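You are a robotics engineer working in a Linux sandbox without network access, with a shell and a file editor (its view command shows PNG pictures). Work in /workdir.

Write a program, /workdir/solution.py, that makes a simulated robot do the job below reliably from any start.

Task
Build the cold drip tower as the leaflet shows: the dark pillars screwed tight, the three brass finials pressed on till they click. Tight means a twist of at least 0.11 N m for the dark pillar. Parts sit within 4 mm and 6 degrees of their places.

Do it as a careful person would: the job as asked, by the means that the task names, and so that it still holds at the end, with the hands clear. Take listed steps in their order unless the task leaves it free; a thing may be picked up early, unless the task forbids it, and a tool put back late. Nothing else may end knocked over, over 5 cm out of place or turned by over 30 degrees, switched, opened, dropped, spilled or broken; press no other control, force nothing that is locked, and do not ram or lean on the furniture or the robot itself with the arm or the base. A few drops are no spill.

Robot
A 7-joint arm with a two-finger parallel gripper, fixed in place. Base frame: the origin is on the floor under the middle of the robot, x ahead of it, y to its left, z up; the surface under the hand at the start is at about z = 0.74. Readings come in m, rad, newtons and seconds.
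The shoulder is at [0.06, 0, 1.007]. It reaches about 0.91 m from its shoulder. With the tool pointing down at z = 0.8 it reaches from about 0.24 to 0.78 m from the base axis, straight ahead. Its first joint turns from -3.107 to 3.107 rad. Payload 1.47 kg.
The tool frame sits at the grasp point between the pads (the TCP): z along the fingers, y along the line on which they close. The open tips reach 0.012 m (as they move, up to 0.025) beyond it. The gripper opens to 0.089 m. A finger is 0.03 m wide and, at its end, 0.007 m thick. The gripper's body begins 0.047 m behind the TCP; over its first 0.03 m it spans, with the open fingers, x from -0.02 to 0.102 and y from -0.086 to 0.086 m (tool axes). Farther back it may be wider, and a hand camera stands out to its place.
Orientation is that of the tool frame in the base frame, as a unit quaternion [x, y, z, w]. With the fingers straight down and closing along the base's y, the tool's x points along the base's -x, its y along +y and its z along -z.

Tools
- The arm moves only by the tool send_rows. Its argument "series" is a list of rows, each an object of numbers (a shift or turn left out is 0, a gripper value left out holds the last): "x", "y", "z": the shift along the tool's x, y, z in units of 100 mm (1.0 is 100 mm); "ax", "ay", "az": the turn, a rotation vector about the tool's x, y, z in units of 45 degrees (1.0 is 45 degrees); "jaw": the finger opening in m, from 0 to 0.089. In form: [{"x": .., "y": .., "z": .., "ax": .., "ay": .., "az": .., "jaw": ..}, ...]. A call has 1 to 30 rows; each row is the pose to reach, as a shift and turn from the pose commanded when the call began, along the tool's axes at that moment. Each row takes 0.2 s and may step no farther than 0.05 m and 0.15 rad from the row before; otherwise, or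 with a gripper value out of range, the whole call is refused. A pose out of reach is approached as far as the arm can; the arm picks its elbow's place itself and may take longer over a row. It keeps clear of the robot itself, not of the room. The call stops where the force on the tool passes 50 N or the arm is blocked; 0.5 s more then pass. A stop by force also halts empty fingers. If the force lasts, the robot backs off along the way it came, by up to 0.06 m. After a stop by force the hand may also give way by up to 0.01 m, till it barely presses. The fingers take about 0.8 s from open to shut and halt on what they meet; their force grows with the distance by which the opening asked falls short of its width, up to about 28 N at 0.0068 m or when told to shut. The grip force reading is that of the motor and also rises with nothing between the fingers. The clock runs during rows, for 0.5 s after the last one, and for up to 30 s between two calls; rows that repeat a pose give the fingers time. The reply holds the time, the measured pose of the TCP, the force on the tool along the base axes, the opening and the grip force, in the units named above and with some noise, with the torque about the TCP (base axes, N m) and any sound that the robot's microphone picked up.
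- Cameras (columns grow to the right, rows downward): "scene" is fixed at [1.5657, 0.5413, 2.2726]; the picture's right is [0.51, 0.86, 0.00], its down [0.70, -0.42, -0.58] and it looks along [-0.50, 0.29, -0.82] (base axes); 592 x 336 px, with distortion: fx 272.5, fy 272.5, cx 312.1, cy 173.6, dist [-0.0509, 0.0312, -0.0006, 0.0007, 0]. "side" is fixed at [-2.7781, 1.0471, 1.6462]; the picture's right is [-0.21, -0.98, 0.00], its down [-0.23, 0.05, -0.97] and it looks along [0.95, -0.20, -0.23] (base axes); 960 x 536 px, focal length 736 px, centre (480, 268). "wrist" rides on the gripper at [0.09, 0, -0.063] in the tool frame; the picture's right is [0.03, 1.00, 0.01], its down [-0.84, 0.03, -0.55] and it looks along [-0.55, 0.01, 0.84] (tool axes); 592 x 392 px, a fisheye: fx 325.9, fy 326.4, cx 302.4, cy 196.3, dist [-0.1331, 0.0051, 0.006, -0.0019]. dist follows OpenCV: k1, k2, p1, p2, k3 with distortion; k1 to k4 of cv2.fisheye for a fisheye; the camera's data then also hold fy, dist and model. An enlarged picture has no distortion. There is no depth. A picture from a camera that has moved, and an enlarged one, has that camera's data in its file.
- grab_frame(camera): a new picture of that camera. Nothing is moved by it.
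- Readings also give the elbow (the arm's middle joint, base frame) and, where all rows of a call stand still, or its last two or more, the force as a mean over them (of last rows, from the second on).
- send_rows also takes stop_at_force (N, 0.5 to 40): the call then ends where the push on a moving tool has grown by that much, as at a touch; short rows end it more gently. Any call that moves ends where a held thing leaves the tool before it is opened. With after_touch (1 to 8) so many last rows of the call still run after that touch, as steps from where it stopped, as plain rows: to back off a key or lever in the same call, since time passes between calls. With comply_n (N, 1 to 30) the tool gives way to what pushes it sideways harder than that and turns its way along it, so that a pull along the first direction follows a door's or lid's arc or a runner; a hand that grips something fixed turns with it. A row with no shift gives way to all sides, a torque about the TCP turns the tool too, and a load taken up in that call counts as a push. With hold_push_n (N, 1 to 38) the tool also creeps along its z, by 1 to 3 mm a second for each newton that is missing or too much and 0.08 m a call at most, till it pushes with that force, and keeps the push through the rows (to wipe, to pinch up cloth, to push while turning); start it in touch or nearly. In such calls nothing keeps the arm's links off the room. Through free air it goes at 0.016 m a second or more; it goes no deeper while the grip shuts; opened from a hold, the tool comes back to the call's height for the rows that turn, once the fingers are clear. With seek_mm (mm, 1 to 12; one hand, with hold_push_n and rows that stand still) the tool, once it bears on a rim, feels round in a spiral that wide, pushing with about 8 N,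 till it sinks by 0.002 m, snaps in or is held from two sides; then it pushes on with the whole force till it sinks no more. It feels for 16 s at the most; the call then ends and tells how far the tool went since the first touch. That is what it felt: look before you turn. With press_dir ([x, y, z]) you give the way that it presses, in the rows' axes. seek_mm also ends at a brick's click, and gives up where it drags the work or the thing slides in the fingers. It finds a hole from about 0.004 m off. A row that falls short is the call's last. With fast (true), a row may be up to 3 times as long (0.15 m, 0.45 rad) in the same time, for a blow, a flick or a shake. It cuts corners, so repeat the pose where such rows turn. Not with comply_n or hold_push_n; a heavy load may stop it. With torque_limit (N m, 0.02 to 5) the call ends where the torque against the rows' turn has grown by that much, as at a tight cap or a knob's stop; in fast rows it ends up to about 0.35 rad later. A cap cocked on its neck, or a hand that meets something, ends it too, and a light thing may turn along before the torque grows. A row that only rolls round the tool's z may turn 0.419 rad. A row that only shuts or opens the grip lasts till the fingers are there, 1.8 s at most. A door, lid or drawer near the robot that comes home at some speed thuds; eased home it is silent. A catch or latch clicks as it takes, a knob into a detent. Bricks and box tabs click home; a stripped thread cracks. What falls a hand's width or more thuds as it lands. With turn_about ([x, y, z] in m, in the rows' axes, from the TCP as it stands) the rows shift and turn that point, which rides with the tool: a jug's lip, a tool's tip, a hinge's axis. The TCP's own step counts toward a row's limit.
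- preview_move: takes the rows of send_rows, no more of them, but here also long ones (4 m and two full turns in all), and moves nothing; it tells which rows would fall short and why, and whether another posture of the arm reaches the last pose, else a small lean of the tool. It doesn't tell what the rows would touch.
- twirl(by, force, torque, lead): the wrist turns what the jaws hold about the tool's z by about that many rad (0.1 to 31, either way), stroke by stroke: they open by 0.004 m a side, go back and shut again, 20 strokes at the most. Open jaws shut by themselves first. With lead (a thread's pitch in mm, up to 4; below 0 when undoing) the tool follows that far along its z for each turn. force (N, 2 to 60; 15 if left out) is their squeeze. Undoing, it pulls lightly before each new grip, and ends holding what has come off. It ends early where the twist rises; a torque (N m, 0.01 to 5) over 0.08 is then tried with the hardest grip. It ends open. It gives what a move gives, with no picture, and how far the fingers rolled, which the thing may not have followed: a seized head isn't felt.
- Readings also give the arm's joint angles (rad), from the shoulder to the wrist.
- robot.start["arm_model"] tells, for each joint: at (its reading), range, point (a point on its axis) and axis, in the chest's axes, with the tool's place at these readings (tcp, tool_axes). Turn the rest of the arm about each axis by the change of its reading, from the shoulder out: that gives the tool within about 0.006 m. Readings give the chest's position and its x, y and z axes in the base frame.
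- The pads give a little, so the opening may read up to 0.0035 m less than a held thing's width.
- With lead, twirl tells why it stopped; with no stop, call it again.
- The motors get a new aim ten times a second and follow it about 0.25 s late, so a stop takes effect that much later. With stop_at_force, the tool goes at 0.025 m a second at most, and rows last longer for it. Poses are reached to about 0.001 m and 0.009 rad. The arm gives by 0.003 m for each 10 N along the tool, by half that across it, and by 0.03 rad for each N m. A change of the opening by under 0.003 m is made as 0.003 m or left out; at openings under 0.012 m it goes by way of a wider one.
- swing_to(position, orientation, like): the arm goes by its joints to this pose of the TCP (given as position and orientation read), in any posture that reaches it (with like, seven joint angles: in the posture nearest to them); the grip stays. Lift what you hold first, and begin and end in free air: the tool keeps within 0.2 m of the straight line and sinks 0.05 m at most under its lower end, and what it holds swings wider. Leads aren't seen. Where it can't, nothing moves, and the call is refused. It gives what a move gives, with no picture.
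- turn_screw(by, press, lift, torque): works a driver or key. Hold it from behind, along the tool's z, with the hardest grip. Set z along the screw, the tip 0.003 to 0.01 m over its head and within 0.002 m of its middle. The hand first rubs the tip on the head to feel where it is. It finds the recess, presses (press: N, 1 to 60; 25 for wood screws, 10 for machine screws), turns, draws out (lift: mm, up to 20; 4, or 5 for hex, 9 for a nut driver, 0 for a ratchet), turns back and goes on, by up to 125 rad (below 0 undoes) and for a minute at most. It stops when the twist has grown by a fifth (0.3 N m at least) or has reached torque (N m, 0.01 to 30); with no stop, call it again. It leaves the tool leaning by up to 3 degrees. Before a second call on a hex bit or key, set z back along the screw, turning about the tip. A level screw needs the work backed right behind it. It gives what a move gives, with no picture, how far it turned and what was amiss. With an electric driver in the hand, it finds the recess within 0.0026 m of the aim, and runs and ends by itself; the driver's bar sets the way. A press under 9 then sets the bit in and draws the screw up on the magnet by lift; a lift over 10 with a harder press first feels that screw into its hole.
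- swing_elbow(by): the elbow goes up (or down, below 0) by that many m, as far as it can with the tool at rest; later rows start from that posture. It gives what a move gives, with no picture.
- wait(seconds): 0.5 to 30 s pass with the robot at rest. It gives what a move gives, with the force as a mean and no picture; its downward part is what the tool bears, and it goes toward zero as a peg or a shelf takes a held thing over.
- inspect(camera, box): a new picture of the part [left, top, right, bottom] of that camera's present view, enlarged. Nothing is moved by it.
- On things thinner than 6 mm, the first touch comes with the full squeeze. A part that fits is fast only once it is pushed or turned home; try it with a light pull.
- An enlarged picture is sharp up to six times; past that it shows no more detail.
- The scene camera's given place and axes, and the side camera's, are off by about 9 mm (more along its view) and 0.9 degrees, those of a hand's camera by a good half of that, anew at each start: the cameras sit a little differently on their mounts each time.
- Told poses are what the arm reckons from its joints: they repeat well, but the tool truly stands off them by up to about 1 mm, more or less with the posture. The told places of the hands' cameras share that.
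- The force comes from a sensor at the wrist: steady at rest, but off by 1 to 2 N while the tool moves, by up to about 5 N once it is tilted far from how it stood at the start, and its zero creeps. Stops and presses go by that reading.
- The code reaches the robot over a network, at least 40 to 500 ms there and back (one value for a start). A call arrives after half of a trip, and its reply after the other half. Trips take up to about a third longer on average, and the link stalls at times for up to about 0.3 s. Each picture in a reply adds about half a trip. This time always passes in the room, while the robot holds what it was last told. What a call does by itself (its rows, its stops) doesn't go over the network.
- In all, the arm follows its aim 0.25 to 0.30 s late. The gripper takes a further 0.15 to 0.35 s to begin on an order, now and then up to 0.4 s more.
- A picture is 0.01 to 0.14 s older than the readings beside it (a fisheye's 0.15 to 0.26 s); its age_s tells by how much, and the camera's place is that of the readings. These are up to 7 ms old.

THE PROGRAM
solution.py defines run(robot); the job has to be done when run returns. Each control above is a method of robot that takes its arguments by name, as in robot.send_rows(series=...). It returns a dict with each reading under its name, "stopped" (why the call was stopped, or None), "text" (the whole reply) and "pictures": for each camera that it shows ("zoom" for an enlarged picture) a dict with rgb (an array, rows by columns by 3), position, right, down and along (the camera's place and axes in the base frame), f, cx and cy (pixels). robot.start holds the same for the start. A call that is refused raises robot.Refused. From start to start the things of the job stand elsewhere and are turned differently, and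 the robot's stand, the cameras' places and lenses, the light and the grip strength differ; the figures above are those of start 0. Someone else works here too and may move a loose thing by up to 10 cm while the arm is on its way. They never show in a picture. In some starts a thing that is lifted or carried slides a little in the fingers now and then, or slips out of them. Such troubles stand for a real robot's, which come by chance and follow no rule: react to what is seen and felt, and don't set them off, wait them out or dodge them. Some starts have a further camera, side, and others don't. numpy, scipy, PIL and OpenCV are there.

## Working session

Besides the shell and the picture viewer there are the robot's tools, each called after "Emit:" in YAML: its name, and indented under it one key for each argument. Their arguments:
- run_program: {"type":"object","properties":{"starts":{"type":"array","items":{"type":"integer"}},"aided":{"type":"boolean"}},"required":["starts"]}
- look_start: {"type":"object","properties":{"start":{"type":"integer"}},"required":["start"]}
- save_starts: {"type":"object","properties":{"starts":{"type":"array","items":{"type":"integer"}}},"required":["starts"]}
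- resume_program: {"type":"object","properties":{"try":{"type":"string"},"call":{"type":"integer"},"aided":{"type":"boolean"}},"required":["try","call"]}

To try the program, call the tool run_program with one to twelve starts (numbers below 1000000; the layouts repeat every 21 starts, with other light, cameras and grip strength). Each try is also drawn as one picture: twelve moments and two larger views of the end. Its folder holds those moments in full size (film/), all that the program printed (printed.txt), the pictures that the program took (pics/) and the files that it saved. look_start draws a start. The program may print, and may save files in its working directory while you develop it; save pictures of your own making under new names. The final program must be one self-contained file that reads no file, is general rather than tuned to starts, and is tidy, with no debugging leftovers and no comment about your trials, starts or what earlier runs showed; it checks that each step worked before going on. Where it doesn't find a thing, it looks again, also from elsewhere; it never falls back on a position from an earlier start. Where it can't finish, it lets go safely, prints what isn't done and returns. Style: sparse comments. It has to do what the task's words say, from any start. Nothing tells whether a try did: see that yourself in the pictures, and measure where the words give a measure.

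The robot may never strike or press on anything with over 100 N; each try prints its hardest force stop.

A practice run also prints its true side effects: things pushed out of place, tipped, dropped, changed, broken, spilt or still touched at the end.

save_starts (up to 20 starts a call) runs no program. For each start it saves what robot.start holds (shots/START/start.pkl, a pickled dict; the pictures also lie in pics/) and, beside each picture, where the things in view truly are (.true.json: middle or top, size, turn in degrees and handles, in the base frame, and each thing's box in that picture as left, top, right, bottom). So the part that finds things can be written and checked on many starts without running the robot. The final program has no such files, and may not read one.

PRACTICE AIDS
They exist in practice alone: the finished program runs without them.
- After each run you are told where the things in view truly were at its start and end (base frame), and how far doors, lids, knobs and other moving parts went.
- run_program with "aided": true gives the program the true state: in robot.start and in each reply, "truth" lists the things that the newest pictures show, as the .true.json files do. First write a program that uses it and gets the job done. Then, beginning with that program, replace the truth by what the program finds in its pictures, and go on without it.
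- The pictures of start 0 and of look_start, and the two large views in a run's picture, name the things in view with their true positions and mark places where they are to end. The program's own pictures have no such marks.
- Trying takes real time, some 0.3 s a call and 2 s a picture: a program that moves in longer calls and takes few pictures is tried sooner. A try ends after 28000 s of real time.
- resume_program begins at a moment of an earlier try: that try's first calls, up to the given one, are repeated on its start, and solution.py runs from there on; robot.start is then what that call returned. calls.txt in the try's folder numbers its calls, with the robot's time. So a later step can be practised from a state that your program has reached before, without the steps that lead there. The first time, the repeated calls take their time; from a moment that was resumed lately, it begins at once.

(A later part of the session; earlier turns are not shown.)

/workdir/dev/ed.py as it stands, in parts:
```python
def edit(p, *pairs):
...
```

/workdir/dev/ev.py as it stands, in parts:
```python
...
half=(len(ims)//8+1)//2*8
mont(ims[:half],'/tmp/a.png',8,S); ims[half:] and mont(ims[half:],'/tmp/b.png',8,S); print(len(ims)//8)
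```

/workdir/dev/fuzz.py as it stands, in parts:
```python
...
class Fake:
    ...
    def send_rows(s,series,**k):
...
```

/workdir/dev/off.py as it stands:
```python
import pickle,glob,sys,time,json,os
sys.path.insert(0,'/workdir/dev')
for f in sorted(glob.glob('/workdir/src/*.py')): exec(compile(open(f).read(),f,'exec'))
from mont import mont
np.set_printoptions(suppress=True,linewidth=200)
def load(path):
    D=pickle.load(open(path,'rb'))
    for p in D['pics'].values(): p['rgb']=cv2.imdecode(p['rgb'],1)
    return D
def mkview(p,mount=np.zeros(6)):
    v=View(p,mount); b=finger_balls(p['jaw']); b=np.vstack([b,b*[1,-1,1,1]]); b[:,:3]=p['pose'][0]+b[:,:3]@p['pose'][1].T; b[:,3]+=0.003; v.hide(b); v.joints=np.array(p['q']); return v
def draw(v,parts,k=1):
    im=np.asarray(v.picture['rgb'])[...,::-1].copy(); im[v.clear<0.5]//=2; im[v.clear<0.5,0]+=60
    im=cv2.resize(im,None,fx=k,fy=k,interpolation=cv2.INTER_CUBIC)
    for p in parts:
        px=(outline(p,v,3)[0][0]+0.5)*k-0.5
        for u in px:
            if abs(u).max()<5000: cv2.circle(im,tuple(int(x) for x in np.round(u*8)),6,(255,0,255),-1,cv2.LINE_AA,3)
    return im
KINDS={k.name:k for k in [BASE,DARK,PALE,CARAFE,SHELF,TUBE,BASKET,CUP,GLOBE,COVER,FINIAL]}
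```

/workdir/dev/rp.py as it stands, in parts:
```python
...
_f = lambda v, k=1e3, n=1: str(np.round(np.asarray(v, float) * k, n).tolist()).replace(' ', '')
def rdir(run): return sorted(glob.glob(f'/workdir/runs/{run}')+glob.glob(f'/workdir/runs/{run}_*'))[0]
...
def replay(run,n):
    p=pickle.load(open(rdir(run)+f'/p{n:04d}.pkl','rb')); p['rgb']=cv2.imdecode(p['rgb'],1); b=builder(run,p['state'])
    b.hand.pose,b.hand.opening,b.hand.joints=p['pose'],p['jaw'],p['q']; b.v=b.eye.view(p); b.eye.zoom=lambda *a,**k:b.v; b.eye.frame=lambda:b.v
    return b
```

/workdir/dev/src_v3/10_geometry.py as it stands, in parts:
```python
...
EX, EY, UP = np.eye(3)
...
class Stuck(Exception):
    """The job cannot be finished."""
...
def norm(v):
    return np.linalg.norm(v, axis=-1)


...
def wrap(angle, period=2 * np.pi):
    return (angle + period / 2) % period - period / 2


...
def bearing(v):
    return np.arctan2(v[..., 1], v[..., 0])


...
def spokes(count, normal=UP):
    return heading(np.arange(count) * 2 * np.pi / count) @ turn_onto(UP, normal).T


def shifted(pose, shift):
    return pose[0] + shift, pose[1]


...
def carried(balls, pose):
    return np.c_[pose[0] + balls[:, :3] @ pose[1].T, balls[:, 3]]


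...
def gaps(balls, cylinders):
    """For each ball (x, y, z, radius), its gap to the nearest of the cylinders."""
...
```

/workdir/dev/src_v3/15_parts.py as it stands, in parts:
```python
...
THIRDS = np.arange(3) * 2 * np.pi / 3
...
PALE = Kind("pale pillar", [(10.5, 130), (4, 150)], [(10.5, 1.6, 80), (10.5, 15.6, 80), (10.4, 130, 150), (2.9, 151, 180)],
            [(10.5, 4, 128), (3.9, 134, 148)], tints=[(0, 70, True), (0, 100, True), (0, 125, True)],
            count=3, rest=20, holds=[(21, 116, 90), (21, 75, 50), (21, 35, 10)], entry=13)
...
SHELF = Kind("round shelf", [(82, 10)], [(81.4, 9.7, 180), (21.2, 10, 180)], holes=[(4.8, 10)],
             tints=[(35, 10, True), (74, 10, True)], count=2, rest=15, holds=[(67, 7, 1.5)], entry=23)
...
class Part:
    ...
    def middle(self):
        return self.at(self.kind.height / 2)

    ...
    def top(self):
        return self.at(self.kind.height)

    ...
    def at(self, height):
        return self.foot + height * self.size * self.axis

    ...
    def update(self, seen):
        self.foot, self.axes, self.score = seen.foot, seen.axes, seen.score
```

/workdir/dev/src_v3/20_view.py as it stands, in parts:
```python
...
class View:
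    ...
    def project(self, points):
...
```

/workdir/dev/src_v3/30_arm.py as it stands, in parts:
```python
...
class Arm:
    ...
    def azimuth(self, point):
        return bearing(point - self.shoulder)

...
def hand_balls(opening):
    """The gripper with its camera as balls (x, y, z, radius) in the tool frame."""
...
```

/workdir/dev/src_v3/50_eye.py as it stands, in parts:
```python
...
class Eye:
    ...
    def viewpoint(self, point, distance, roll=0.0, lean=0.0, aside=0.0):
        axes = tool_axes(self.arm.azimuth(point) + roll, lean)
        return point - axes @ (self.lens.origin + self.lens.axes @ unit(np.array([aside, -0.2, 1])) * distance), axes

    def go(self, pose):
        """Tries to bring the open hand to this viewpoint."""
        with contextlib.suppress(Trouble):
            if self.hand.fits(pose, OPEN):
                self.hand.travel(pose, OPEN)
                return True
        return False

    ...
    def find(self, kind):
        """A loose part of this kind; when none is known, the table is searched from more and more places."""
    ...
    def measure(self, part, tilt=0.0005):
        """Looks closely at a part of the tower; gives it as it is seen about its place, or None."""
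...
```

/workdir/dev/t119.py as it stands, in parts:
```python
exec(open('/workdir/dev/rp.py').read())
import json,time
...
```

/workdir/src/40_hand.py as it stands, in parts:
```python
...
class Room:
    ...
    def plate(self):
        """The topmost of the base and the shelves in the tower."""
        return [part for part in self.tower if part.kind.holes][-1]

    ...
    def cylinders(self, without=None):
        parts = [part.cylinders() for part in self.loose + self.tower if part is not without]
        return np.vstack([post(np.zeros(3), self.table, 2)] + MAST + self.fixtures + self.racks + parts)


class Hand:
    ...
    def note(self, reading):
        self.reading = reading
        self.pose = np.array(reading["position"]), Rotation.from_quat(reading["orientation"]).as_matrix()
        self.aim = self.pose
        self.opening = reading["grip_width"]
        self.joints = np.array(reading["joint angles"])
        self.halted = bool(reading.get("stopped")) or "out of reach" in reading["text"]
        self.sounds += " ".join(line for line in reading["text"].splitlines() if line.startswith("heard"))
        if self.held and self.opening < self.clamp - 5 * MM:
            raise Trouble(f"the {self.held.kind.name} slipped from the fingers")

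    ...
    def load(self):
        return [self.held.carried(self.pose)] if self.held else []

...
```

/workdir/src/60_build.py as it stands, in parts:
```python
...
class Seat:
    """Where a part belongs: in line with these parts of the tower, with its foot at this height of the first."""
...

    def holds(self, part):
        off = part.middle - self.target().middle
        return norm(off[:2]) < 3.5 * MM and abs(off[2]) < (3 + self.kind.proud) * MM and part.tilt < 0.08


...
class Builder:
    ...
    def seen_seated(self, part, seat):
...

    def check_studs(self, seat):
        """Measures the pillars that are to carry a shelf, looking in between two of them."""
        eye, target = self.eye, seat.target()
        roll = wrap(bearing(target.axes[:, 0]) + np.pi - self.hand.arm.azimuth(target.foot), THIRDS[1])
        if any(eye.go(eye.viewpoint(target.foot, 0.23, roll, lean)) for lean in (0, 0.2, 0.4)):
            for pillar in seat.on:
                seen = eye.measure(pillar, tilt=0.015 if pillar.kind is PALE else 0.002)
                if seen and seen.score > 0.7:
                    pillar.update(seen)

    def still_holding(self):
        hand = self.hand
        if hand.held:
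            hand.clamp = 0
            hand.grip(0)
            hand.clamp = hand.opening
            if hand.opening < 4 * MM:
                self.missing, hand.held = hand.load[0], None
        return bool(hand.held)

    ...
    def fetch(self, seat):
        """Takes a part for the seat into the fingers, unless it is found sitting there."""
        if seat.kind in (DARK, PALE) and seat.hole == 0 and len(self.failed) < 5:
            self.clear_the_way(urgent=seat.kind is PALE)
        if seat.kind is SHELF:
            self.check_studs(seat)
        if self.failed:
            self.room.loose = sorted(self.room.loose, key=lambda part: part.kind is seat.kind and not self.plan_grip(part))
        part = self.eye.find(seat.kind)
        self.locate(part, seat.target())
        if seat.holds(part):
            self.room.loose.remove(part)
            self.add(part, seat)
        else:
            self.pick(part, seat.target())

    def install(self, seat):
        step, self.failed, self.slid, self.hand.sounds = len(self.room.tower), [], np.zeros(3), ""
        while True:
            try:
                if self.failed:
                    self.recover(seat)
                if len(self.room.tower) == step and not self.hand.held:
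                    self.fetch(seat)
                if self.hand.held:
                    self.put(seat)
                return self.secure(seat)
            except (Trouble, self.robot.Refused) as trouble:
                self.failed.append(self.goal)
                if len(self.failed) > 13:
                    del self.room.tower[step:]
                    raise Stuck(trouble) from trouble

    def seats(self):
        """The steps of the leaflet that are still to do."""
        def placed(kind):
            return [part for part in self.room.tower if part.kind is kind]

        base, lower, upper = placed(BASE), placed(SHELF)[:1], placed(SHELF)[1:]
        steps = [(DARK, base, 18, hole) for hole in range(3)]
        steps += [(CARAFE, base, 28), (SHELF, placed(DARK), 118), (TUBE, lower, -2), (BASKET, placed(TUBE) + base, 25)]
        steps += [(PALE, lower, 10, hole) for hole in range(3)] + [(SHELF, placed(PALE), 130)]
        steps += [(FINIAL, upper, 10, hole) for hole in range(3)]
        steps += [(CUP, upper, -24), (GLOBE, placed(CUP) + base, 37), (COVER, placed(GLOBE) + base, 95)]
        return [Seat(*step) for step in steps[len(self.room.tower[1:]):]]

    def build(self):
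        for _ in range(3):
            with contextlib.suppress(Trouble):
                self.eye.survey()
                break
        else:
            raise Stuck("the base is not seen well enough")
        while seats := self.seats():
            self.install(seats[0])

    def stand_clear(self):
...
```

```bash
cd /workdir && cat > /tmp/t.py <<'E'
exec(open('/workdir/dev/rp.py').read())
ims=[]
for n in (328,331,341,343,352,356):
    p=pickle.load(open(rdir('061_start141')+f'/p{n:04d}.pkl','rb')); im=cv2.imdecode(p['rgb'],1)
    print(n,_f(p['pose'][0]),np.round(p['pose'][1][:,0],2),'cam',_f(p['position']),im.shape)
    h,w=im.shape[:2]; k=520/max(h,w); im=cv2.resize(im,None,fx=k,fy=k); o=np.zeros((520,520,3),np.uint8); o[:im.shape[0],:im.shape[1]]=im[:520,:520]; cv2.putText(o,str(n),(5,25),0,0.8,(255,0,0),2); ims.append(o)
cv2.imwrite('/tmp/a.png',np.vstack([np.hstack(ims[:3]),np.hstack(ims[3:])])[...,::-1])
b=replay('061_start141',343)
for part in b.room.tower+b.room.loose: print(part.kind.name,_f(part.foot),_f(part.top))
h=b.hand
for dz in (0,-0.02,-0.036,-0.0535):
    pose=shifted(h.pose,dz*UP); g=gaps(carried(hand_balls(h.opening),pose),b.room.tower[-1].cylinders()); print(dz,_f(g[-12:]))
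E
python3 /tmp/t.py
```

```text
328 [492.1,20.6,1131.8] [ 1. -0.  0.] cam [581.0,19.1,1189.1] (592, 592, 3)
331 [640.5,-246.8,996.2] [ 0.35 -0.94 -0.  ] cam [669.8,-331.1,1053.2] (592, 592, 3)
341 [385.4,80.8,1090.0] [0.94 0.34 0.  ] cam [469.6,109.7,1147.3] (592, 592, 3)
343 [385.4,80.8,1090.0] [0.94 0.34 0.  ] cam [469.6,109.7,1147.3] (592, 592, 3)
352 [385.0,81.4,1132.1] [ 0.94  0.34 -0.01] cam [469.8,110.4,1188.4] (592, 592, 3)
356 [654.7,-194.3,996.1] [ 0.94 -0.34 -0.  ] cam [738.0,-226.2,1053.4] (592, 592, 3)
tower base [421.1,19.5,743.8] [421.1,19.5,781.4]
dark pillar [492.0,19.7,763.1] [492.0,19.7,914.7]
dark pillar [385.5,80.8,763.1] [385.4,80.9,914.7]
dark pillar [385.6,-42.0,763.1] [385.6,-42.0,914.7]
glass carafe [421.1,19.5,773.9] [421.1,19.5,872.7]
round shelf [421.5,19.9,889.9] [421.5,19.9,900.7]
glass tube [420.1,19.8,887.8] [420.1,19.8,979.1]
coffee basket [420.0,19.8,914.7] [420.0,19.8,989.9]
pale pillar [492.6,20.4,900.7] [492.6,20.4,1061.9]
round shelf [328.3,217.0,758.1] [328.2,217.0,768.8]
globe cover [410.6,431.2,743.8] [410.6,431.2,779.2]
glass globe [268.4,397.9,743.8] [268.4,397.9,854.5]
brass drip cup [580.2,-341.2,769.5] [580.2,-341.2,822.2]
pale pillar [654.8,-193.9,765.2] [654.7,-193.9,926.5]
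brass finial [285.4,513.1,752.4] [262.0,502.4,754.2]
brass finial [438.1,539.0,752.4] [418.6,555.9,754.2]
brass finial [575.0,483.1,752.4] [558.5,502.8,754.2]
0 [132.3,128.6,150.6,166.2,207.1,250.0,107.1,151.0,175.3,183.0,193.3,203.9]
-0.02 [120.7,113.3,137.2,150.1,189.6,231.8,92.8,134.6,158.3,169.8,180.9,189.9]
-0.036 [112.8,101.9,127.5,137.7,176.0,217.4,82.6,122.3,145.3,160.3,171.8,179.5]
-0.0535 [106.0,90.6,118.0,124.9,161.5,201.9,73.1,109.7,131.7,150.9,163.0,168.9]
```

View /tmp/a.png

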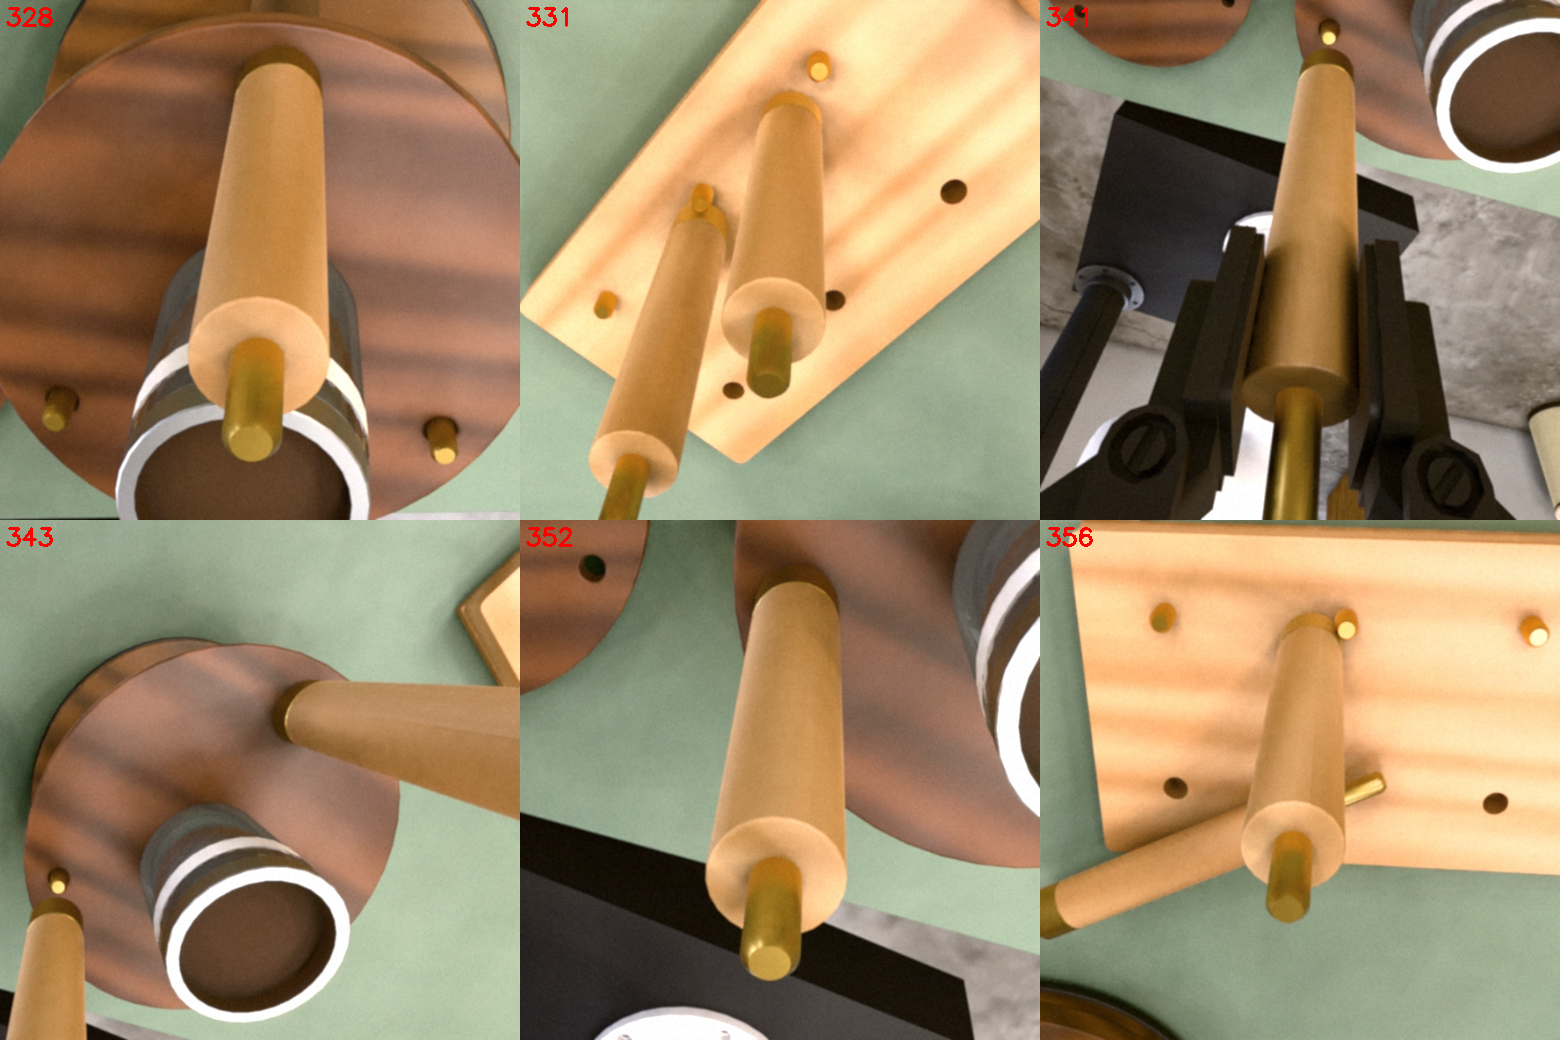

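```bash
cd /workdir && cat > /tmp/t.py <<'E'
exec(open('/workdir/dev/rp.py').read())
ims=[]
for n in (343,368):
    b=replay('061_start141',n); p=pickle.load(open(rdir('061_start141')+f'/p{n:04d}.pkl','rb')); im=cv2.imdecode(p['rgb'],1)
    im=cv2.resize(im,None,fx=1.4,fy=1.4)
    for part in b.room.tower:
        if part.kind is PALE:
            for h in (0,60,130):
                pts=b.v.project(part.at(h)+part.radius*spokes(24))*1.4
                cv2.polylines(im,[pts.astype(np.int32)],True,(255,0,0),1)
    ims.append(im)
cv2.imwrite('/tmp/a.png',np.hstack(ims)[...,::-1])
E
python3 /tmp/t.py; grep -n "heard" runs/061_start141/log.txt | cut -c1-200 | head -20; sed -n 343,347p runs/061_start141/calls.txt | cut -c1-300; ls runs/061_start141 | grep -v "^[pv][0-9]"; cat dev/hooks.py | head -80
```

```text
338:#345 759s put>lower>feel 14 {'stop_at_force': 4} p[385.7,81.2,1036.6] F[0.0,-0.3,0.5] T[0.03,0.0,0.01] w22.4 q[0.1,-0.5,0.2,2.3,0.1,1.3,-0.2] heard: thud stopped in row 12: the force on the tool c
339:  send_rows 345  [0.0,-0.3,0.5] heard: thud stopped in row 12: the force on the tool changed by as much as was asked; the commanded pose now lies on the
467:#465 948s recover>still_holding>grip 2  p[430.7,70.8,1098.3] F[0.2,-0.2,-1.5] T[0.11,0.03,0.0] w71.3 q[0.2,-0.3,0.0,2.0,0.0,1.5,0.4] heard: thud, thud
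468:  send_rows 465  [0.2,-0.3,-1.4] heard: thud, thud
484:#481 972s secure>release>grip 2  p[369.8,12.5,1059.3] F[0.0,-0.0,-0.0] T[0.0,0.02,0.01] w83.2 q[0.4,-0.6,-0.2,2.3,-0.1,1.4,-1.5] heard: thud
485:  send_rows 481  [0.0,-0.1,0.2] heard: thud
797:#824 1523s recover>check_tower>look_at>go>travel 11  p[413.6,-33.1,1125.0] F[0.3,0.1,0.7] T[-0.03,0.05,0.0] w0.7 q[0.2,-0.3,-0.3,1.9,-0.0,1.7,0.3] heard: thud stopped in row 4: the held thing left
798:  send_rows 824  [0.3,0.1,0.7] heard: thud stopped in row 4: the held thing left the tool; the commanded pose is now the measured one
343 753.0 s inspect
344 755.5 s send_rows
345 758.6 s send_rows
346 760.0 s send_rows
347 761.5 s send_rows
calls.txt
end.pkl
film
film.png
log.txt
pics
printed.txt
solution.py
start.pkl
state1.pkl
state10.pkl
state11.pkl
state2.pkl
state3.pkl
state4.pkl
state5.pkl
state6.pkl
state7.pkl
state8.pkl
state9.pkl

# ======== practice hooks
import pickle, time, traceback, os
np.set_printoptions(suppress=True, linewidth=200)
_f = lambda v, k=1e3, n=1: str(np.round(np.asarray(v, float) * k, n).tolist()).replace(' ', '')
class _Robot:
    def __init__(s, r): s.r = r; s.start = r.start; s.Refused = r.Refused; s.n = 0; s.truth = r.start.get('truth'); s.log = open('log.txt', 'w')
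    def __getattr__(s, name):
        def call(**k):
            s.n += 1
            r = getattr(s.r, name)(**k)
            if r.get('truth'): s.truth = r['truth']
            who = '>'.join(f.name for f in traceback.extract_stack()[:-1] if f.name in _NAMES)[-44:]
            if name == 'preview_move' and ('short by' in r['text']): _say('  preview', s.n, r['text'][:160])
            if 'position' in r:
                std = ('time_s', 'position', 'orientation', 'force', 'torque', 'grip_', 'joint', 'elbow', 'chest', 'mean force', 'truth')
                extra = ' '.join(l for l in r['text'].split('\n') if not l.startswith(std))
                opts = {a: b for a, b in k.items() if a not in ('series', 'press_dir', 'position', 'orientation', 'like')}
                print(f"#{s.n} {r['time_s']:.0f}s {who} {name if name != 'send_rows' else len(k['series'])} {opts or ''} p{_f(r['position'])} F{_f(r.get('mean force', r['force']), 1)} T{_f(r['torque'], 1, 2)} w{r['grip_width']*1e3:.1f} q{_f(r['joint angles'], 1)} {extra[:260]}", file=s.log, flush=True)
                if name == 'twirl' or 'heard' in extra or 'reach' in extra or (r['stopped'] and 'stop_at_force' not in k): _say('  ' + name, s.n, k.get('hold_push_n', ''), _f(r['force'], 1), extra[:120])
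            return r
        return call
_NAMES = {n for c in (Builder, Eye, Hand) for n in vars(c)} - {'build', 'install', 'follow', 'line'}
_R = None; _plain = Eye.view
def _say(*a):
    print(*a, file=_R.log, flush=True)
def _draw(v, parts, name):
    im = np.asarray(v.picture['rgb'])[..., ::-1].copy(); im[v.clear < 0.5, 0] = 120
    for p in parts:
        for u in outline(p, v, 3)[0][0]:
            if abs(u).max() < 5000: cv2.circle(im, tuple(int(x) for x in np.round(u * 8)), 7, (255, 0, 255), -1, cv2.LINE_AA, 3)
    cv2.imwrite(f'v{_R.n:04d}_{name}.jpg', im)
def _wrap(cls, name, after):
    old = getattr(cls, name)
    def new(self, *a, **k):
        pre = copy.deepcopy(a[0].foot) if a and isinstance(a[0], Part) else copy.copy(getattr(getattr(self, 'hand', None), 'held', None))
        r = old(self, *a, **k); after(self, r, pre, *a); return r
    setattr(cls, name, new)
def _view(s, v, pre, p):
    s.last = v; v.file = os.path.abspath(f'p{_R.n:04d}.pkl')
    q = dict(p); q['rgb'] = cv2.imencode('.png', p['rgb'])[1]
    pickle.dump(dict(q, pose=s.hand.pose, jaw=s.hand.opening, q=s.hand.joints, mount=s.mount, state=_state(s.room, s, s.hand)), open(f'p{_R.n:04d}.pkl', 'wb'))
_short = lambda p: p.kind.name.split()[0 if 'pillar' in p.kind.name else -1]
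_last = [0]; _refine = refine
def refine(*a, **k):
    r = _refine(*a, **k); _last[0] = r.score; return r
_D = lambda p: p and (round(float(p.score), 2), _f(p.middle, 1e3, 0), int(np.degrees(p.tilt)))
def _seek(s, r, pre, *a):
    _say('  seek', _R.n, 'done')
def _strays(s, r, pre, *a):
    _say('  strays', _R.n, [_D(p) for p in r])
_views = []; _hunt = hunt
def hunt(p, v, *a):
    r = _hunt(p, v, *a); _views[:] = [v, r]; return r
def _examine(s, r, pre, p, *a):
    _draw(s.last, [r] if r else _views[1][:1] if _views else [], 'exam_' + _short(p)); _say('  examine', _R.n, _short(p), _D(p), '->', _D(r), '' if r or not _views else [_D(x) for x in _views[1][:1]]); _views.clear()
def _confirm(s, r, pre, p, *a):
    _draw(s.last, [r or p], 'see_' + _short(p)); _say('  confirm', _R.n, _short(p), r and (round(float(r.score), 2), _f(r.middle), 'moved', _f(r.foot - pre), 'axis', _f(r.axis, 1, 3)))
def _measure(s, r, pre, p, *a):
    r, p = bool(r), r or p.placed(p.foot, score=_last[0])
    _draw(s.last, [p], 'tower_' + _short(p)); _say('  measure', _R.n, _short(p), r, round(float(p.score), 2), _f(p.foot), 'moved', _f(p.foot - pre), 'axis', _f(p.axis[:2], 1, 3), 'spin', _f(bearing(p.axes[:, 0]), 57.3))
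def _held(s, r, pre, *a):
    h = s.hand.held; _draw(s.last, [h.carried(s.hand.pose)], 'held_' + _short(h)); _say('  held', _R.n, _short(h), round(float(h.score), 2), 'foot moved', _f(h.foot - pre.foot), 'turned', _f(turn_of(h.axes @ pre.axes.T), 1, 3))
def _stock(s, r, pre, *a):
    _say('  stock', [(_short(p), round(float(p.score), 2), _f(p.middle[:2], 1e3, 0)) for p in s.room.loose])
def _cal(s, r, pre, *a):
    _say('  cal', len(a[1]), _f(s.mount), 'base', _f(r.foot), round(r.size * 1e3, 4))
_P = lambda p: p and (p.kind.name, p.size, p.foot, p.axes, p.score)
_K = {k.name: k for k in KIT + [BASE]}
_U = lambda t: t and Part(_K[t[0]], *t[1:])
def _state(room, eye, hand):
    return dict(table=room.table, fixtures=room.fixtures, loose=[_P(p) for p in room.loose], tower=[_P(p) for p in room.tower], mount=eye.mount, neutral=eye.neutral, held=_P(hand.held), aim=hand.aim, n=_R.n, homes=[_P(p) for p in room.homes], stations=[(pose, os.path.basename(v.file)) for pose, v in eye.stations])
for _n, _a in (('view', _view), ('confirm', _confirm), ('measure', _measure), ('measure_held', _held), ('take_stock', _stock), ('seek', _seek), ('strays', _strays), ('examine', _examine), ('calibrate', _cal)): _wrap(Eye, _n, _a)
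_grasp = Builder.grasp
def _grasped(s, p, pose, w):
    h = p.seen_from(pose); lean = angle_between(pose[1][:, 2], -UP); pitch = np.arctan2(h.axis[0], -h.axis[2])
    if lean > 0.2 or p.lying and p.kind is not FINIAL: _say('  grasp', _R.n, _short(p), f'lean {lean:.2f} pitch {pitch:.2f} w {w*1e3:.0f}')
    return _grasp(s, p, pose, w)
Builder.grasp = _grasped
_note = Hand.note
```

View /tmp/a.png

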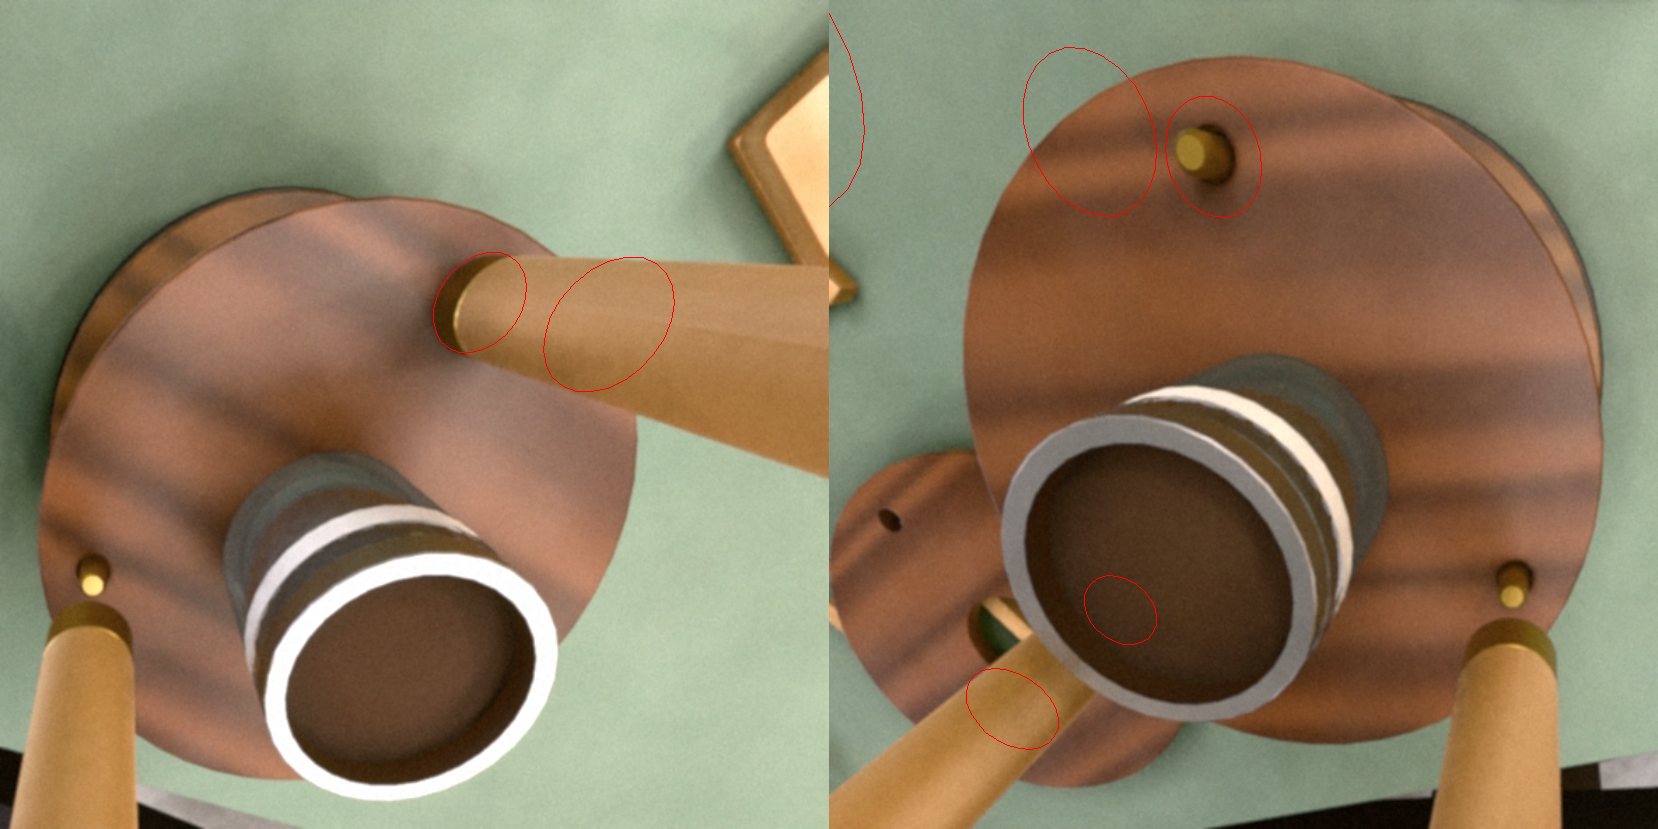

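```bash
cd /workdir && cat > solution.py <<'E'
import numpy as np
def show(robot, tag):
    r = robot.grab_frame(camera="scene")
    print(tag, r.get("time_s"), r.get("position"))
    for t in r.get("truth", []):
        s = str(t)
        if "pale" in s or "shelf" in s or "light" in s: print("   ", s[:230])
def run(robot):
    print(robot.start["text"][-300:])
    show(robot, "at start")
    robot.wait(seconds=3)
    show(robot, "after 3 s")
E
```

```text
(no output)
```

Emit:
resume_program:
  try: "061_start141"
  call: 344
  aided: true

```text
start 141: the program ran to its end; ended at 759 s after 3 calls; force stops 0; side effects: drip long is still touched; picture: runs/062_start141/film.png
truly, at the start (base frame, m): tower base middle [0.423, 0.02, 0.763], turned -89.0 degrees; glass carafe middle [0.265, -0.04, 0.794], turned -40.0 degrees; round shelf middle [0.328, 0.217, 0.763], turned -61.0 degrees; round shelf middle [0.512, 0.272, 0.763], turned -38.0 degrees; glass tube middle [0.339, -0.233, 0.79], turned 39.0 degrees; coffee basket middle [0.356, -0.33, 0.782], turned -150.0 degrees; pale pillar middle [0.666, -0.128, 0.847], turned 100.0 degrees; pale pillar middle [0.654, -0.194, 0.847], turned -168.0 degrees; pale pillar middle [0.641, -0.247, 0.847], turned -137.0 degrees; brass drip cup middle [0.58, -0.341, 0.797], turned -106.0 degrees; glass globe middle [0.268, 0.398, 0.799], turned -79.0 degrees; globe cover middle [0.41, 0.431, 0.762], turned 151.0 degrees; dark pillar middle [0.611, -0.126, 0.831], turned -110.0 degrees; dark pillar middle [0.592, -0.188, 0.831], turned -36.0 degrees; dark pillar middle [0.574, -0.25, 0.831], turned -58.0 degrees; brass finial middle [0.566, 0.491, 0.754], turned -43.0 degrees
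truly, at the end (base frame, m): tower base middle [0.422, 0.02, 0.763], turned -89.0 degrees; glass carafe middle [0.422, 0.02, 0.824], turned -9.0 degrees; round shelf middle [0.328, 0.217, 0.763], turned -61.0 degrees; round shelf middle [0.422, 0.02, 0.896], turned -89.0 degrees; glass tube middle [0.421, 0.02, 0.934], turned 75.0 degrees; coffee basket middle [0.421, 0.02, 0.953], turned -104.0 degrees; pale pillar middle [0.492, 0.021, 0.982], turned 140.0 degrees; pale pillar middle [0.654, -0.194, 0.847], turned -168.0 degrees; pale pillar middle [0.385, 0.081, 1.0], turned -47.0 degrees; brass drip cup middle [0.58, -0.341, 0.797], turned -106.0 degrees; glass globe middle [0.268, 0.398, 0.799], turned -79.0 degrees; globe cover middle [0.41, 0.431, 0.762], turned 151.0 degrees; dark pillar middle [0.493, 0.021, 0.839], turned -66.0 degrees; dark pillar middle [0.387, -0.042, 0.839], turned 22.0 degrees; dark pillar middle [0.386, 0.081, 0.839], turned 54.0 degrees; brass finial middle [0.566, 0.491, 0.754], turned -43.0 degrees
 0.01]
grip_width: 0.0224
grip_force: 27.7
joint angles: [0.054, -0.49, 0.152, 2.246, 0.068, 1.389, -0.171]
elbow: [-0.032, 0.0029, 1.2901]
joints allow a turn about the tool's z of: [2.793, -4.363]
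chest position: [0.0, -0.0001, 1.007]
chest axes: [[1.0, 0.0, 0.0], [0.0, 1.0, 0.0], [0.0, 0.0, 1.0]]
at start None None
    {'name': 'round shelf', 'centre': [0.328, 0.217, 0.763], 'size': [0.176, 0.176, 0.011], 'yaw': -61.0, 'tilt': 0, 'foot_top_z': [0.757, 0.768]}
    {'name': 'round shelf', 'centre': [0.422, 0.02, 0.896], 'size': [0.176, 0.176, 0.011], 'yaw': -89.0, 'tilt': 0, 'foot_top_z': [0.891, 0.901]}
    {'name': 'pale pillar', 'centre': [0.492, 0.021, 0.982], 'size': [0.023, 0.023, 0.162], 'yaw': 140.0, 'tilt': 0, 'foot_top_z': [0.901, 1.064]}
    {'name': 'pale pillar', 'centre': [0.654, -0.194, 0.847], 'size': [0.023, 0.023, 0.162], 'yaw': -168.0, 'tilt': 0, 'foot_top_z': [0.766, 0.928]}
    {'name': 'pale pillar', 'centre': [0.385, 0.081, 1.0], 'size': [0.023, 0.023, 0.162], 'yaw': -47.0, 'tilt': 0, 'foot_top_z': [0.919, 1.081]}
after 3 s None None
    {'name': 'round shelf', 'centre': [0.328, 0.217, 0.763], 'size': [0.176, 0.176, 0.011], 'yaw': -61.0, 'tilt': 0, 'foot_top_z': [0.757, 0.768]}
    {'name': 'round shelf', 'centre': [0.422, 0.02, 0.896], 'size': [0.176, 0.176, 0.011], 'yaw': -89.0, 'tilt': 0, 'foot_top_z': [0.891, 0.901]}
    {'name': 'pale pillar', 'centre': [0.492, 0.021, 0.982], 'size': [0.023, 0.023, 0.162], 'yaw': 140.0, 'tilt': 0, 'foot_top_z': [0.901, 1.064]}
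    {'name': 'pale pillar', 'centre': [0.654, -0.194, 0.847], 'size': [0.023, 0.023, 0.162], 'yaw': -168.0, 'tilt': 0, 'foot_top_z': [0.766, 0.928]}
    {'name': 'pale pillar', 'centre': [0.385, 0.081, 1.0], 'size': [0.023, 0.023, 0.162], 'yaw': -47.0, 'tilt': 0, 'foot_top_z': [0.919, 1.081]}
```

Emit:
resume_program:
  try: "061_start141"
  call: 345
  aided: true

```text
start 141: the program ran to its end; ended at 762 s after 3 calls; force stops 0; side effects: drip long is still touched; picture: runs/063_start141/film.png
truly, at the start (base frame, m): tower base middle [0.423, 0.02, 0.763], turned -89.0 degrees; glass carafe middle [0.265, -0.04, 0.794], turned -40.0 degrees; round shelf middle [0.328, 0.217, 0.763], turned -61.0 degrees; round shelf middle [0.512, 0.272, 0.763], turned -38.0 degrees; glass tube middle [0.339, -0.233, 0.79], turned 39.0 degrees; coffee basket middle [0.356, -0.33, 0.782], turned -150.0 degrees; pale pillar middle [0.666, -0.128, 0.847], turned 100.0 degrees; pale pillar middle [0.654, -0.194, 0.847], turned -168.0 degrees; pale pillar middle [0.641, -0.247, 0.847], turned -137.0 degrees; brass drip cup middle [0.58, -0.341, 0.797], turned -106.0 degrees; glass globe middle [0.268, 0.398, 0.799], turned -79.0 degrees; globe cover middle [0.41, 0.431, 0.762], turned 151.0 degrees; dark pillar middle [0.611, -0.126, 0.831], turned -110.0 degrees; dark pillar middle [0.592, -0.188, 0.831], turned -36.0 degrees; dark pillar middle [0.574, -0.25, 0.831], turned -58.0 degrees; brass finial middle [0.566, 0.491, 0.754], turned -43.0 degrees
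truly, at the end (base frame, m): tower base middle [0.422, 0.02, 0.763], turned -90.0 degrees; glass carafe middle [0.423, 0.021, 0.824], turned -10.0 degrees; round shelf middle [0.328, 0.217, 0.763], turned -61.0 degrees; round shelf middle [0.422, 0.02, 0.896], turned -90.0 degrees; glass tube middle [0.422, 0.02, 0.934], turned 82.0 degrees; coffee basket middle [0.423, 0.021, 0.953], turned -91.0 degrees; pale pillar middle [0.585, -0.13, 0.777], turned -169.0 degrees; pale pillar middle [0.654, -0.194, 0.847], turned -168.0 degrees; pale pillar middle [0.385, 0.081, 0.983], turned -47.0 degrees; brass drip cup middle [0.58, -0.341, 0.797], turned -106.0 degrees; glass globe middle [0.268, 0.398, 0.799], turned -79.0 degrees; globe cover middle [0.41, 0.431, 0.762], turned 151.0 degrees; dark pillar middle [0.493, 0.021, 0.839], turned -69.0 degrees; dark pillar middle [0.387, -0.041, 0.839], turned 22.0 degrees; dark pillar middle [0.386, 0.082, 0.839], turned 54.0 degrees; brass finial middle [0.43, 0.547, 0.754], turned 123.0 degrees
out the tool's z of: [2.793, -4.363]
chest position: [0.0, -0.0001, 1.007]
chest axes: [[1.0, 0.0, 0.0], [0.0, 1.0, 0.0], [0.0, 0.0, 1.0]]
heard: thud
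stopped in row 12: the force on the tool changed by as much as was asked; the commanded pose now lies on the row's line, as far along as the tool got
at start None None
    {'name': 'round shelf', 'centre': [0.328, 0.217, 0.763], 'size': [0.176, 0.176, 0.011], 'yaw': -61.0, 'tilt': 0, 'foot_top_z': [0.757, 0.768]}
    {'name': 'round shelf', 'centre': [0.422, 0.02, 0.896], 'size': [0.176, 0.176, 0.011], 'yaw': -90.0, 'tilt': 0, 'foot_top_z': [0.89, 0.901]}
    {'name': 'pale pillar', 'centre': [0.585, -0.13, 0.777], 'size': [0.023, 0.023, 0.162], 'yaw': -169.0, 'tilt': 90, 'foot_top_z': [0.763, 0.79]}
    {'name': 'pale pillar', 'centre': [0.654, -0.194, 0.847], 'size': [0.023, 0.023, 0.162], 'yaw': -168.0, 'tilt': 0, 'foot_top_z': [0.766, 0.928]}
    {'name': 'pale pillar', 'centre': [0.385, 0.081, 0.983], 'size': [0.023, 0.023, 0.162], 'yaw': -47.0, 'tilt': 0, 'foot_top_z': [0.901, 1.064]}
after 3 s None None
    {'name': 'round shelf', 'centre': [0.328, 0.217, 0.763], 'size': [0.176, 0.176, 0.011], 'yaw': -61.0, 'tilt': 0, 'foot_top_z': [0.757, 0.768]}
    {'name': 'round shelf', 'centre': [0.422, 0.02, 0.896], 'size': [0.176, 0.176, 0.011], 'yaw': -90.0, 'tilt': 0, 'foot_top_z': [0.89, 0.901]}
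    {'name': 'pale pillar', 'centre': [0.585, -0.13, 0.777], 'size': [0.023, 0.023, 0.162], 'yaw': -169.0, 'tilt': 90, 'foot_top_z': [0.763, 0.79]}
    {'name': 'pale pillar', 'centre': [0.654, -0.194, 0.847], 'size': [0.023, 0.023, 0.162], 'yaw': -168.0, 'tilt': 0, 'foot_top_z': [0.766, 0.928]}
    {'name': 'pale pillar', 'centre': [0.385, 0.081, 0.983], 'size': [0.023, 0.023, 0.162], 'yaw': -47.0, 'tilt': 0, 'foot_top_z': [0.901, 1.064]}
```

```bash
cd /workdir && cat > solution.py <<'E'
import numpy as np
def show(robot, tag):
    r = robot.grab_frame(camera="scene")
    print(tag, [(t["centre"], t["yaw"]) for t in r.get("truth", []) if t["name"] in ("pale pillar", "coffee basket")])
def run(robot):
    rows = [{"z": 0.245 * k / 13} for k in range(1, 14)] + [{"z": 0.245}]
    r = robot.send_rows(series=rows, stop_at_force=4)
    print(r["position"], r["force"], r["text"][-170:])
    show(robot, "after")
E
```

```text
(no output)
```

Emit:
resume_program:
  try: "061_start141"
  call: 344
  aided: true

```text
start 141: the program ran to its end; ended at 759 s after 2 calls; force stops 0; side effects: drip long is still touched; picture: runs/064_start141/film.png
truly, at the start (base frame, m): tower base middle [0.423, 0.02, 0.763], turned -89.0 degrees; glass carafe middle [0.265, -0.04, 0.794], turned -40.0 degrees; round shelf middle [0.328, 0.217, 0.763], turned -61.0 degrees; round shelf middle [0.512, 0.272, 0.763], turned -38.0 degrees; glass tube middle [0.339, -0.233, 0.79], turned 39.0 degrees; coffee basket middle [0.356, -0.33, 0.782], turned -150.0 degrees; pale pillar middle [0.666, -0.128, 0.847], turned 100.0 degrees; pale pillar middle [0.654, -0.194, 0.847], turned -168.0 degrees; pale pillar middle [0.641, -0.247, 0.847], turned -137.0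 degrees; brass drip cup middle [0.58, -0.341, 0.797], turned -106.0 degrees; glass globe middle [0.268, 0.398, 0.799], turned -79.0 degrees; globe cover middle [0.41, 0.431, 0.762], turned 151.0 degrees; dark pillar middle [0.611, -0.126, 0.831], turned -110.0 degrees; dark pillar middle [0.592, -0.188, 0.831], turned -36.0 degrees; dark pillar middle [0.574, -0.25, 0.831], turned -58.0 degrees; brass finial middle [0.566, 0.491, 0.754], turned -43.0 degrees
truly, at the end (base frame, m): tower base middle [0.422, 0.02, 0.763], turned -89.0 degrees; glass carafe middle [0.422, 0.02, 0.824], turned -9.0 degrees; round shelf middle [0.328, 0.217, 0.763], turned -61.0 degrees; round shelf middle [0.422, 0.021, 0.896], turned -89.0 degrees; glass tube middle [0.421, 0.02, 0.934], turned 75.0 degrees; coffee basket middle [0.421, 0.02, 0.953], turned -104.0 degrees; pale pillar middle [0.492, 0.021, 0.982], turned 140.0 degrees; pale pillar middle [0.654, -0.194, 0.847], turned -168.0 degrees; pale pillar middle [0.385, 0.081, 0.983], turned -47.0 degrees; brass drip cup middle [0.58, -0.341, 0.797], turned -106.0 degrees; glass globe middle [0.268, 0.398, 0.799], turned -79.0 degrees; globe cover middle [0.41, 0.431, 0.762], turned 151.0 degrees; dark pillar middle [0.493, 0.021, 0.839], turned -66.0 degrees; dark pillar middle [0.387, -0.042, 0.839], turned 22.0 degrees; dark pillar middle [0.386, 0.081, 0.839], turned 54.0 degrees; brass finial middle [0.43, 0.547, 0.754], turned 123.0 degrees
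[0.3854, 0.0815, 1.0367] [-0.3, -0.2, 0.6] 0], [0.0, 0.0, 1.0]]
stopped in row 12: the force on the tool changed by as much as was asked; the commanded pose now lies on the row's line, as far along as the tool got
after [([0.421, 0.02, 0.953], -104.0), ([0.492, 0.021, 0.982], 140.0), ([0.654, -0.194, 0.847], -168.0), ([0.385, 0.081, 0.983], -47.0)]
```

```bash
cd /workdir && cat dev/ed.py; sed -n 80,200p dev/hooks.py; cat > /tmp/e.py <<'E'
exec(open('/workdir/dev/ed.py').read())
edit('build',
('''    def holds(self, part):
        off =''','''    def taken(self, tower):
        return bool(self.on) and any(part.kind is self.kind and norm(part.foot - self.target().foot) < 0.02 for part in tower)

    def holds(self, part):
        off ='''),
(('    def check_studs(self, seat):','    def still_holding(self):'),'''    def pillars_stand(self, seat):
        """Measures the pillars that are to carry a shelf, looking in between two of them; one that is gone counts as loose."""
        eye, room, target, doubted = self.eye, self.room, seat.target(), []
        uncovered = eye.find(SHELF).middle[2] < room.plate.top[2]
        roll = wrap(bearing(target.axes[:, 0]) + np.pi - self.hand.arm.azimuth(target.foot), THIRDS[1])
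        in_view = any(eye.go(eye.viewpoint(target.foot, 0.23, roll, lean)) for lean in (0, 0.2, 0.4))
        for pillar in seat.on:
            seen = in_view and eye.measure(pillar, tilt=0.015 if pillar.kind is PALE else 0.002)
            if seen and seen.score > 0.7:
                pillar.update(seen)
            elif uncovered and pillar.kind is PALE:
                doubted.append(pillar)
        gone = [pillar for pillar in doubted if not self.seen_seated(pillar, Seat(PALE, [pillar], 0))]
        room.tower, room.loose = [part for part in room.tower if part not in gone], gone + room.loose
        return not gone

'''),
('''        if seat.kind is SHELF:
            self.check_studs(seat)
''',''),
('''        step, self.failed, self.slid, self.hand.sounds = len(self.room.tower), [], np.zeros(3), ""
''','''        self.failed, self.slid, self.hand.sounds = [], np.zeros(3), ""
'''),
('''                if len(self.room.tower) == step and not self.hand.held:
                    self.fetch(seat)
''','''                if not seat.taken(self.room.tower) and not self.hand.held:
                    if seat.kind is SHELF and not self.pillars_stand(seat):
                        return None
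                    self.fetch(seat)
'''),
('''                    del self.room.tower[step:]
''','''                    if seat.taken(self.room.tower):
                        self.room.loose.append(self.room.tower.pop())
'''),
('''        return [Seat(*step) for step in steps[len(self.room.tower[1:]):]]
''','''        return [seat for seat in itertools.starmap(Seat, steps) if not seat.taken(self.room.tower)]
'''),
('''        while seats := self.seats():
            self.install(seats[0])
''','''        for _ in range(len(self.seats()) + 6):
            if not (seats := self.seats()):
                return
            self.install(seats[0])
        raise Stuck("the pillars do not stay in their places")
'''))
E
python3 /tmp/e.py; grep -n "check_studs" dev/*.py | cut -c1-120
```

```text
def edit(p, *pairs):
    import glob
    p=glob.glob(f'/workdir/src/*{p}.py')[0] if '/' not in p else p
    s=open(p).read()
    for a,b in pairs:
        if isinstance(a,tuple):
            i=s.index(a[0]); j=s.index(a[1],i) if a[1] else len(s); s=s[:i]+b+s[j:]
        else:
            assert s.count(a)==1,(s.count(a),a); s=s.replace(a,b)
    open(p,'w').write(s)
_note = Hand.note
def _noted(s, r):
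    try: _note(s, r)
    except Trouble:
        p = s.load[0]; _say('  SLIP', _R.n, _short(p), f'h {(p.bottom - s.room.table)*1e3:.0f} d {norm((p.foot - s.room.tower[0].foot)[:2])*1e3:.0f} w {s.opening*1e3:.0f}'); raise
Hand.note = _noted
_al = Builder.aligned
def _aligned(s, t):
    s.hand.goal = _al(s, t); return s.hand.goal
Builder.aligned = _aligned
_feel = Hand.feel
def _felt(s, *a, **k):
    r = _feel(s, *a, **k)
    if traceback.extract_stack()[-2].name == 'lower': _say('  lowered', _R.n, r, _f(s.pose[0] - s.goal[0]), 'F', _f(s.reading['force'], 1))
    return r
Hand.feel = _felt
_init = Trouble.__init__
def _trouble(s, *a): _init(s, *a); any(f.name == 'go' for f in traceback.extract_stack()) and 'clear way' in a[0] or _say('  TROUBLE', _R.n, *a)
Trouble.__init__ = _trouble
class _Stop(BaseException): pass
_install = Builder.install
def _inst(s, seat):
    k = len(s.room.tower)
    pickle.dump(_state(s.room, s.eye, s.hand), open(f'state{k}.pkl', 'wb')); _say(f'STEP {k} {seat.kind.name} after call {_R.n} cpu {time.process_time():.0f}')
    if k > _LAST: raise _Stop
    return _install(s, seat)
Builder.install = _inst
_run = run
def run(robot):
    global _R
    _R = _Robot(robot)
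    try:
        if _RESUME:
            st = pickle.load(open(_RESUME, 'rb')); first = pickle.load(open(os.path.dirname(_RESUME) + '/start.pkl', 'rb')); now = _R.start; _R.start = first
            pickle.dump(first, open('start.pkl', 'wb'))
            def survey(eye):
                room, hand = eye.room, eye.hand; hand.note(now); _R.n = st['n']
                room.table, room.fixtures, room.loose, room.tower = st['table'], st['fixtures'], [_U(p) for p in st['loose']], [_U(p) for p in st['tower']]
                eye.mount, eye.neutral, hand.held, hand.aim = st['mount'], st['neutral'], _U(st['held']), st['aim'] or hand.pose; eye.lens.remount(eye.mount)
                room.homes = [_U(p) for p in st['homes']]
                for pose, name in st['stations']:
                    p = pickle.load(open(os.path.dirname(_RESUME) + '/' + name, 'rb')); pickle.dump(p, open(name, 'wb')); p['rgb'] = cv2.imdecode(p['rgb'], 1)
                    keep = hand.pose, hand.opening; hand.pose, hand.opening = p['pose'], p['jaw']; eye.stations.append((pose, _plain(eye, p))); hand.pose, hand.opening = keep; eye.stations[-1][1].file = name
            Eye.survey = survey
        else:
            pickle.dump(dict(robot.start), open('start.pkl', 'wb'))
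        _run(_R); _say('END', _R.n); pickle.dump(_R.grab_frame(camera='scene').get('truth'), open('end.pkl', 'wb'))
    except _Stop: pass
    except Exception: _say(traceback.format_exc()); print(traceback.format_exc().splitlines()[-1])
dev/final_v1.py:1773:    def check_studs(self, seat):
dev/final_v1.py:1821:            self.check_studs(seat)
dev/final_v2.py:1790:    def check_studs(self, seat):
dev/final_v2.py:1838:            self.check_studs(seat)
dev/final_v3.py:1820:    def check_studs(self, seat):
dev/final_v3.py:1868:            self.check_studs(seat)
```

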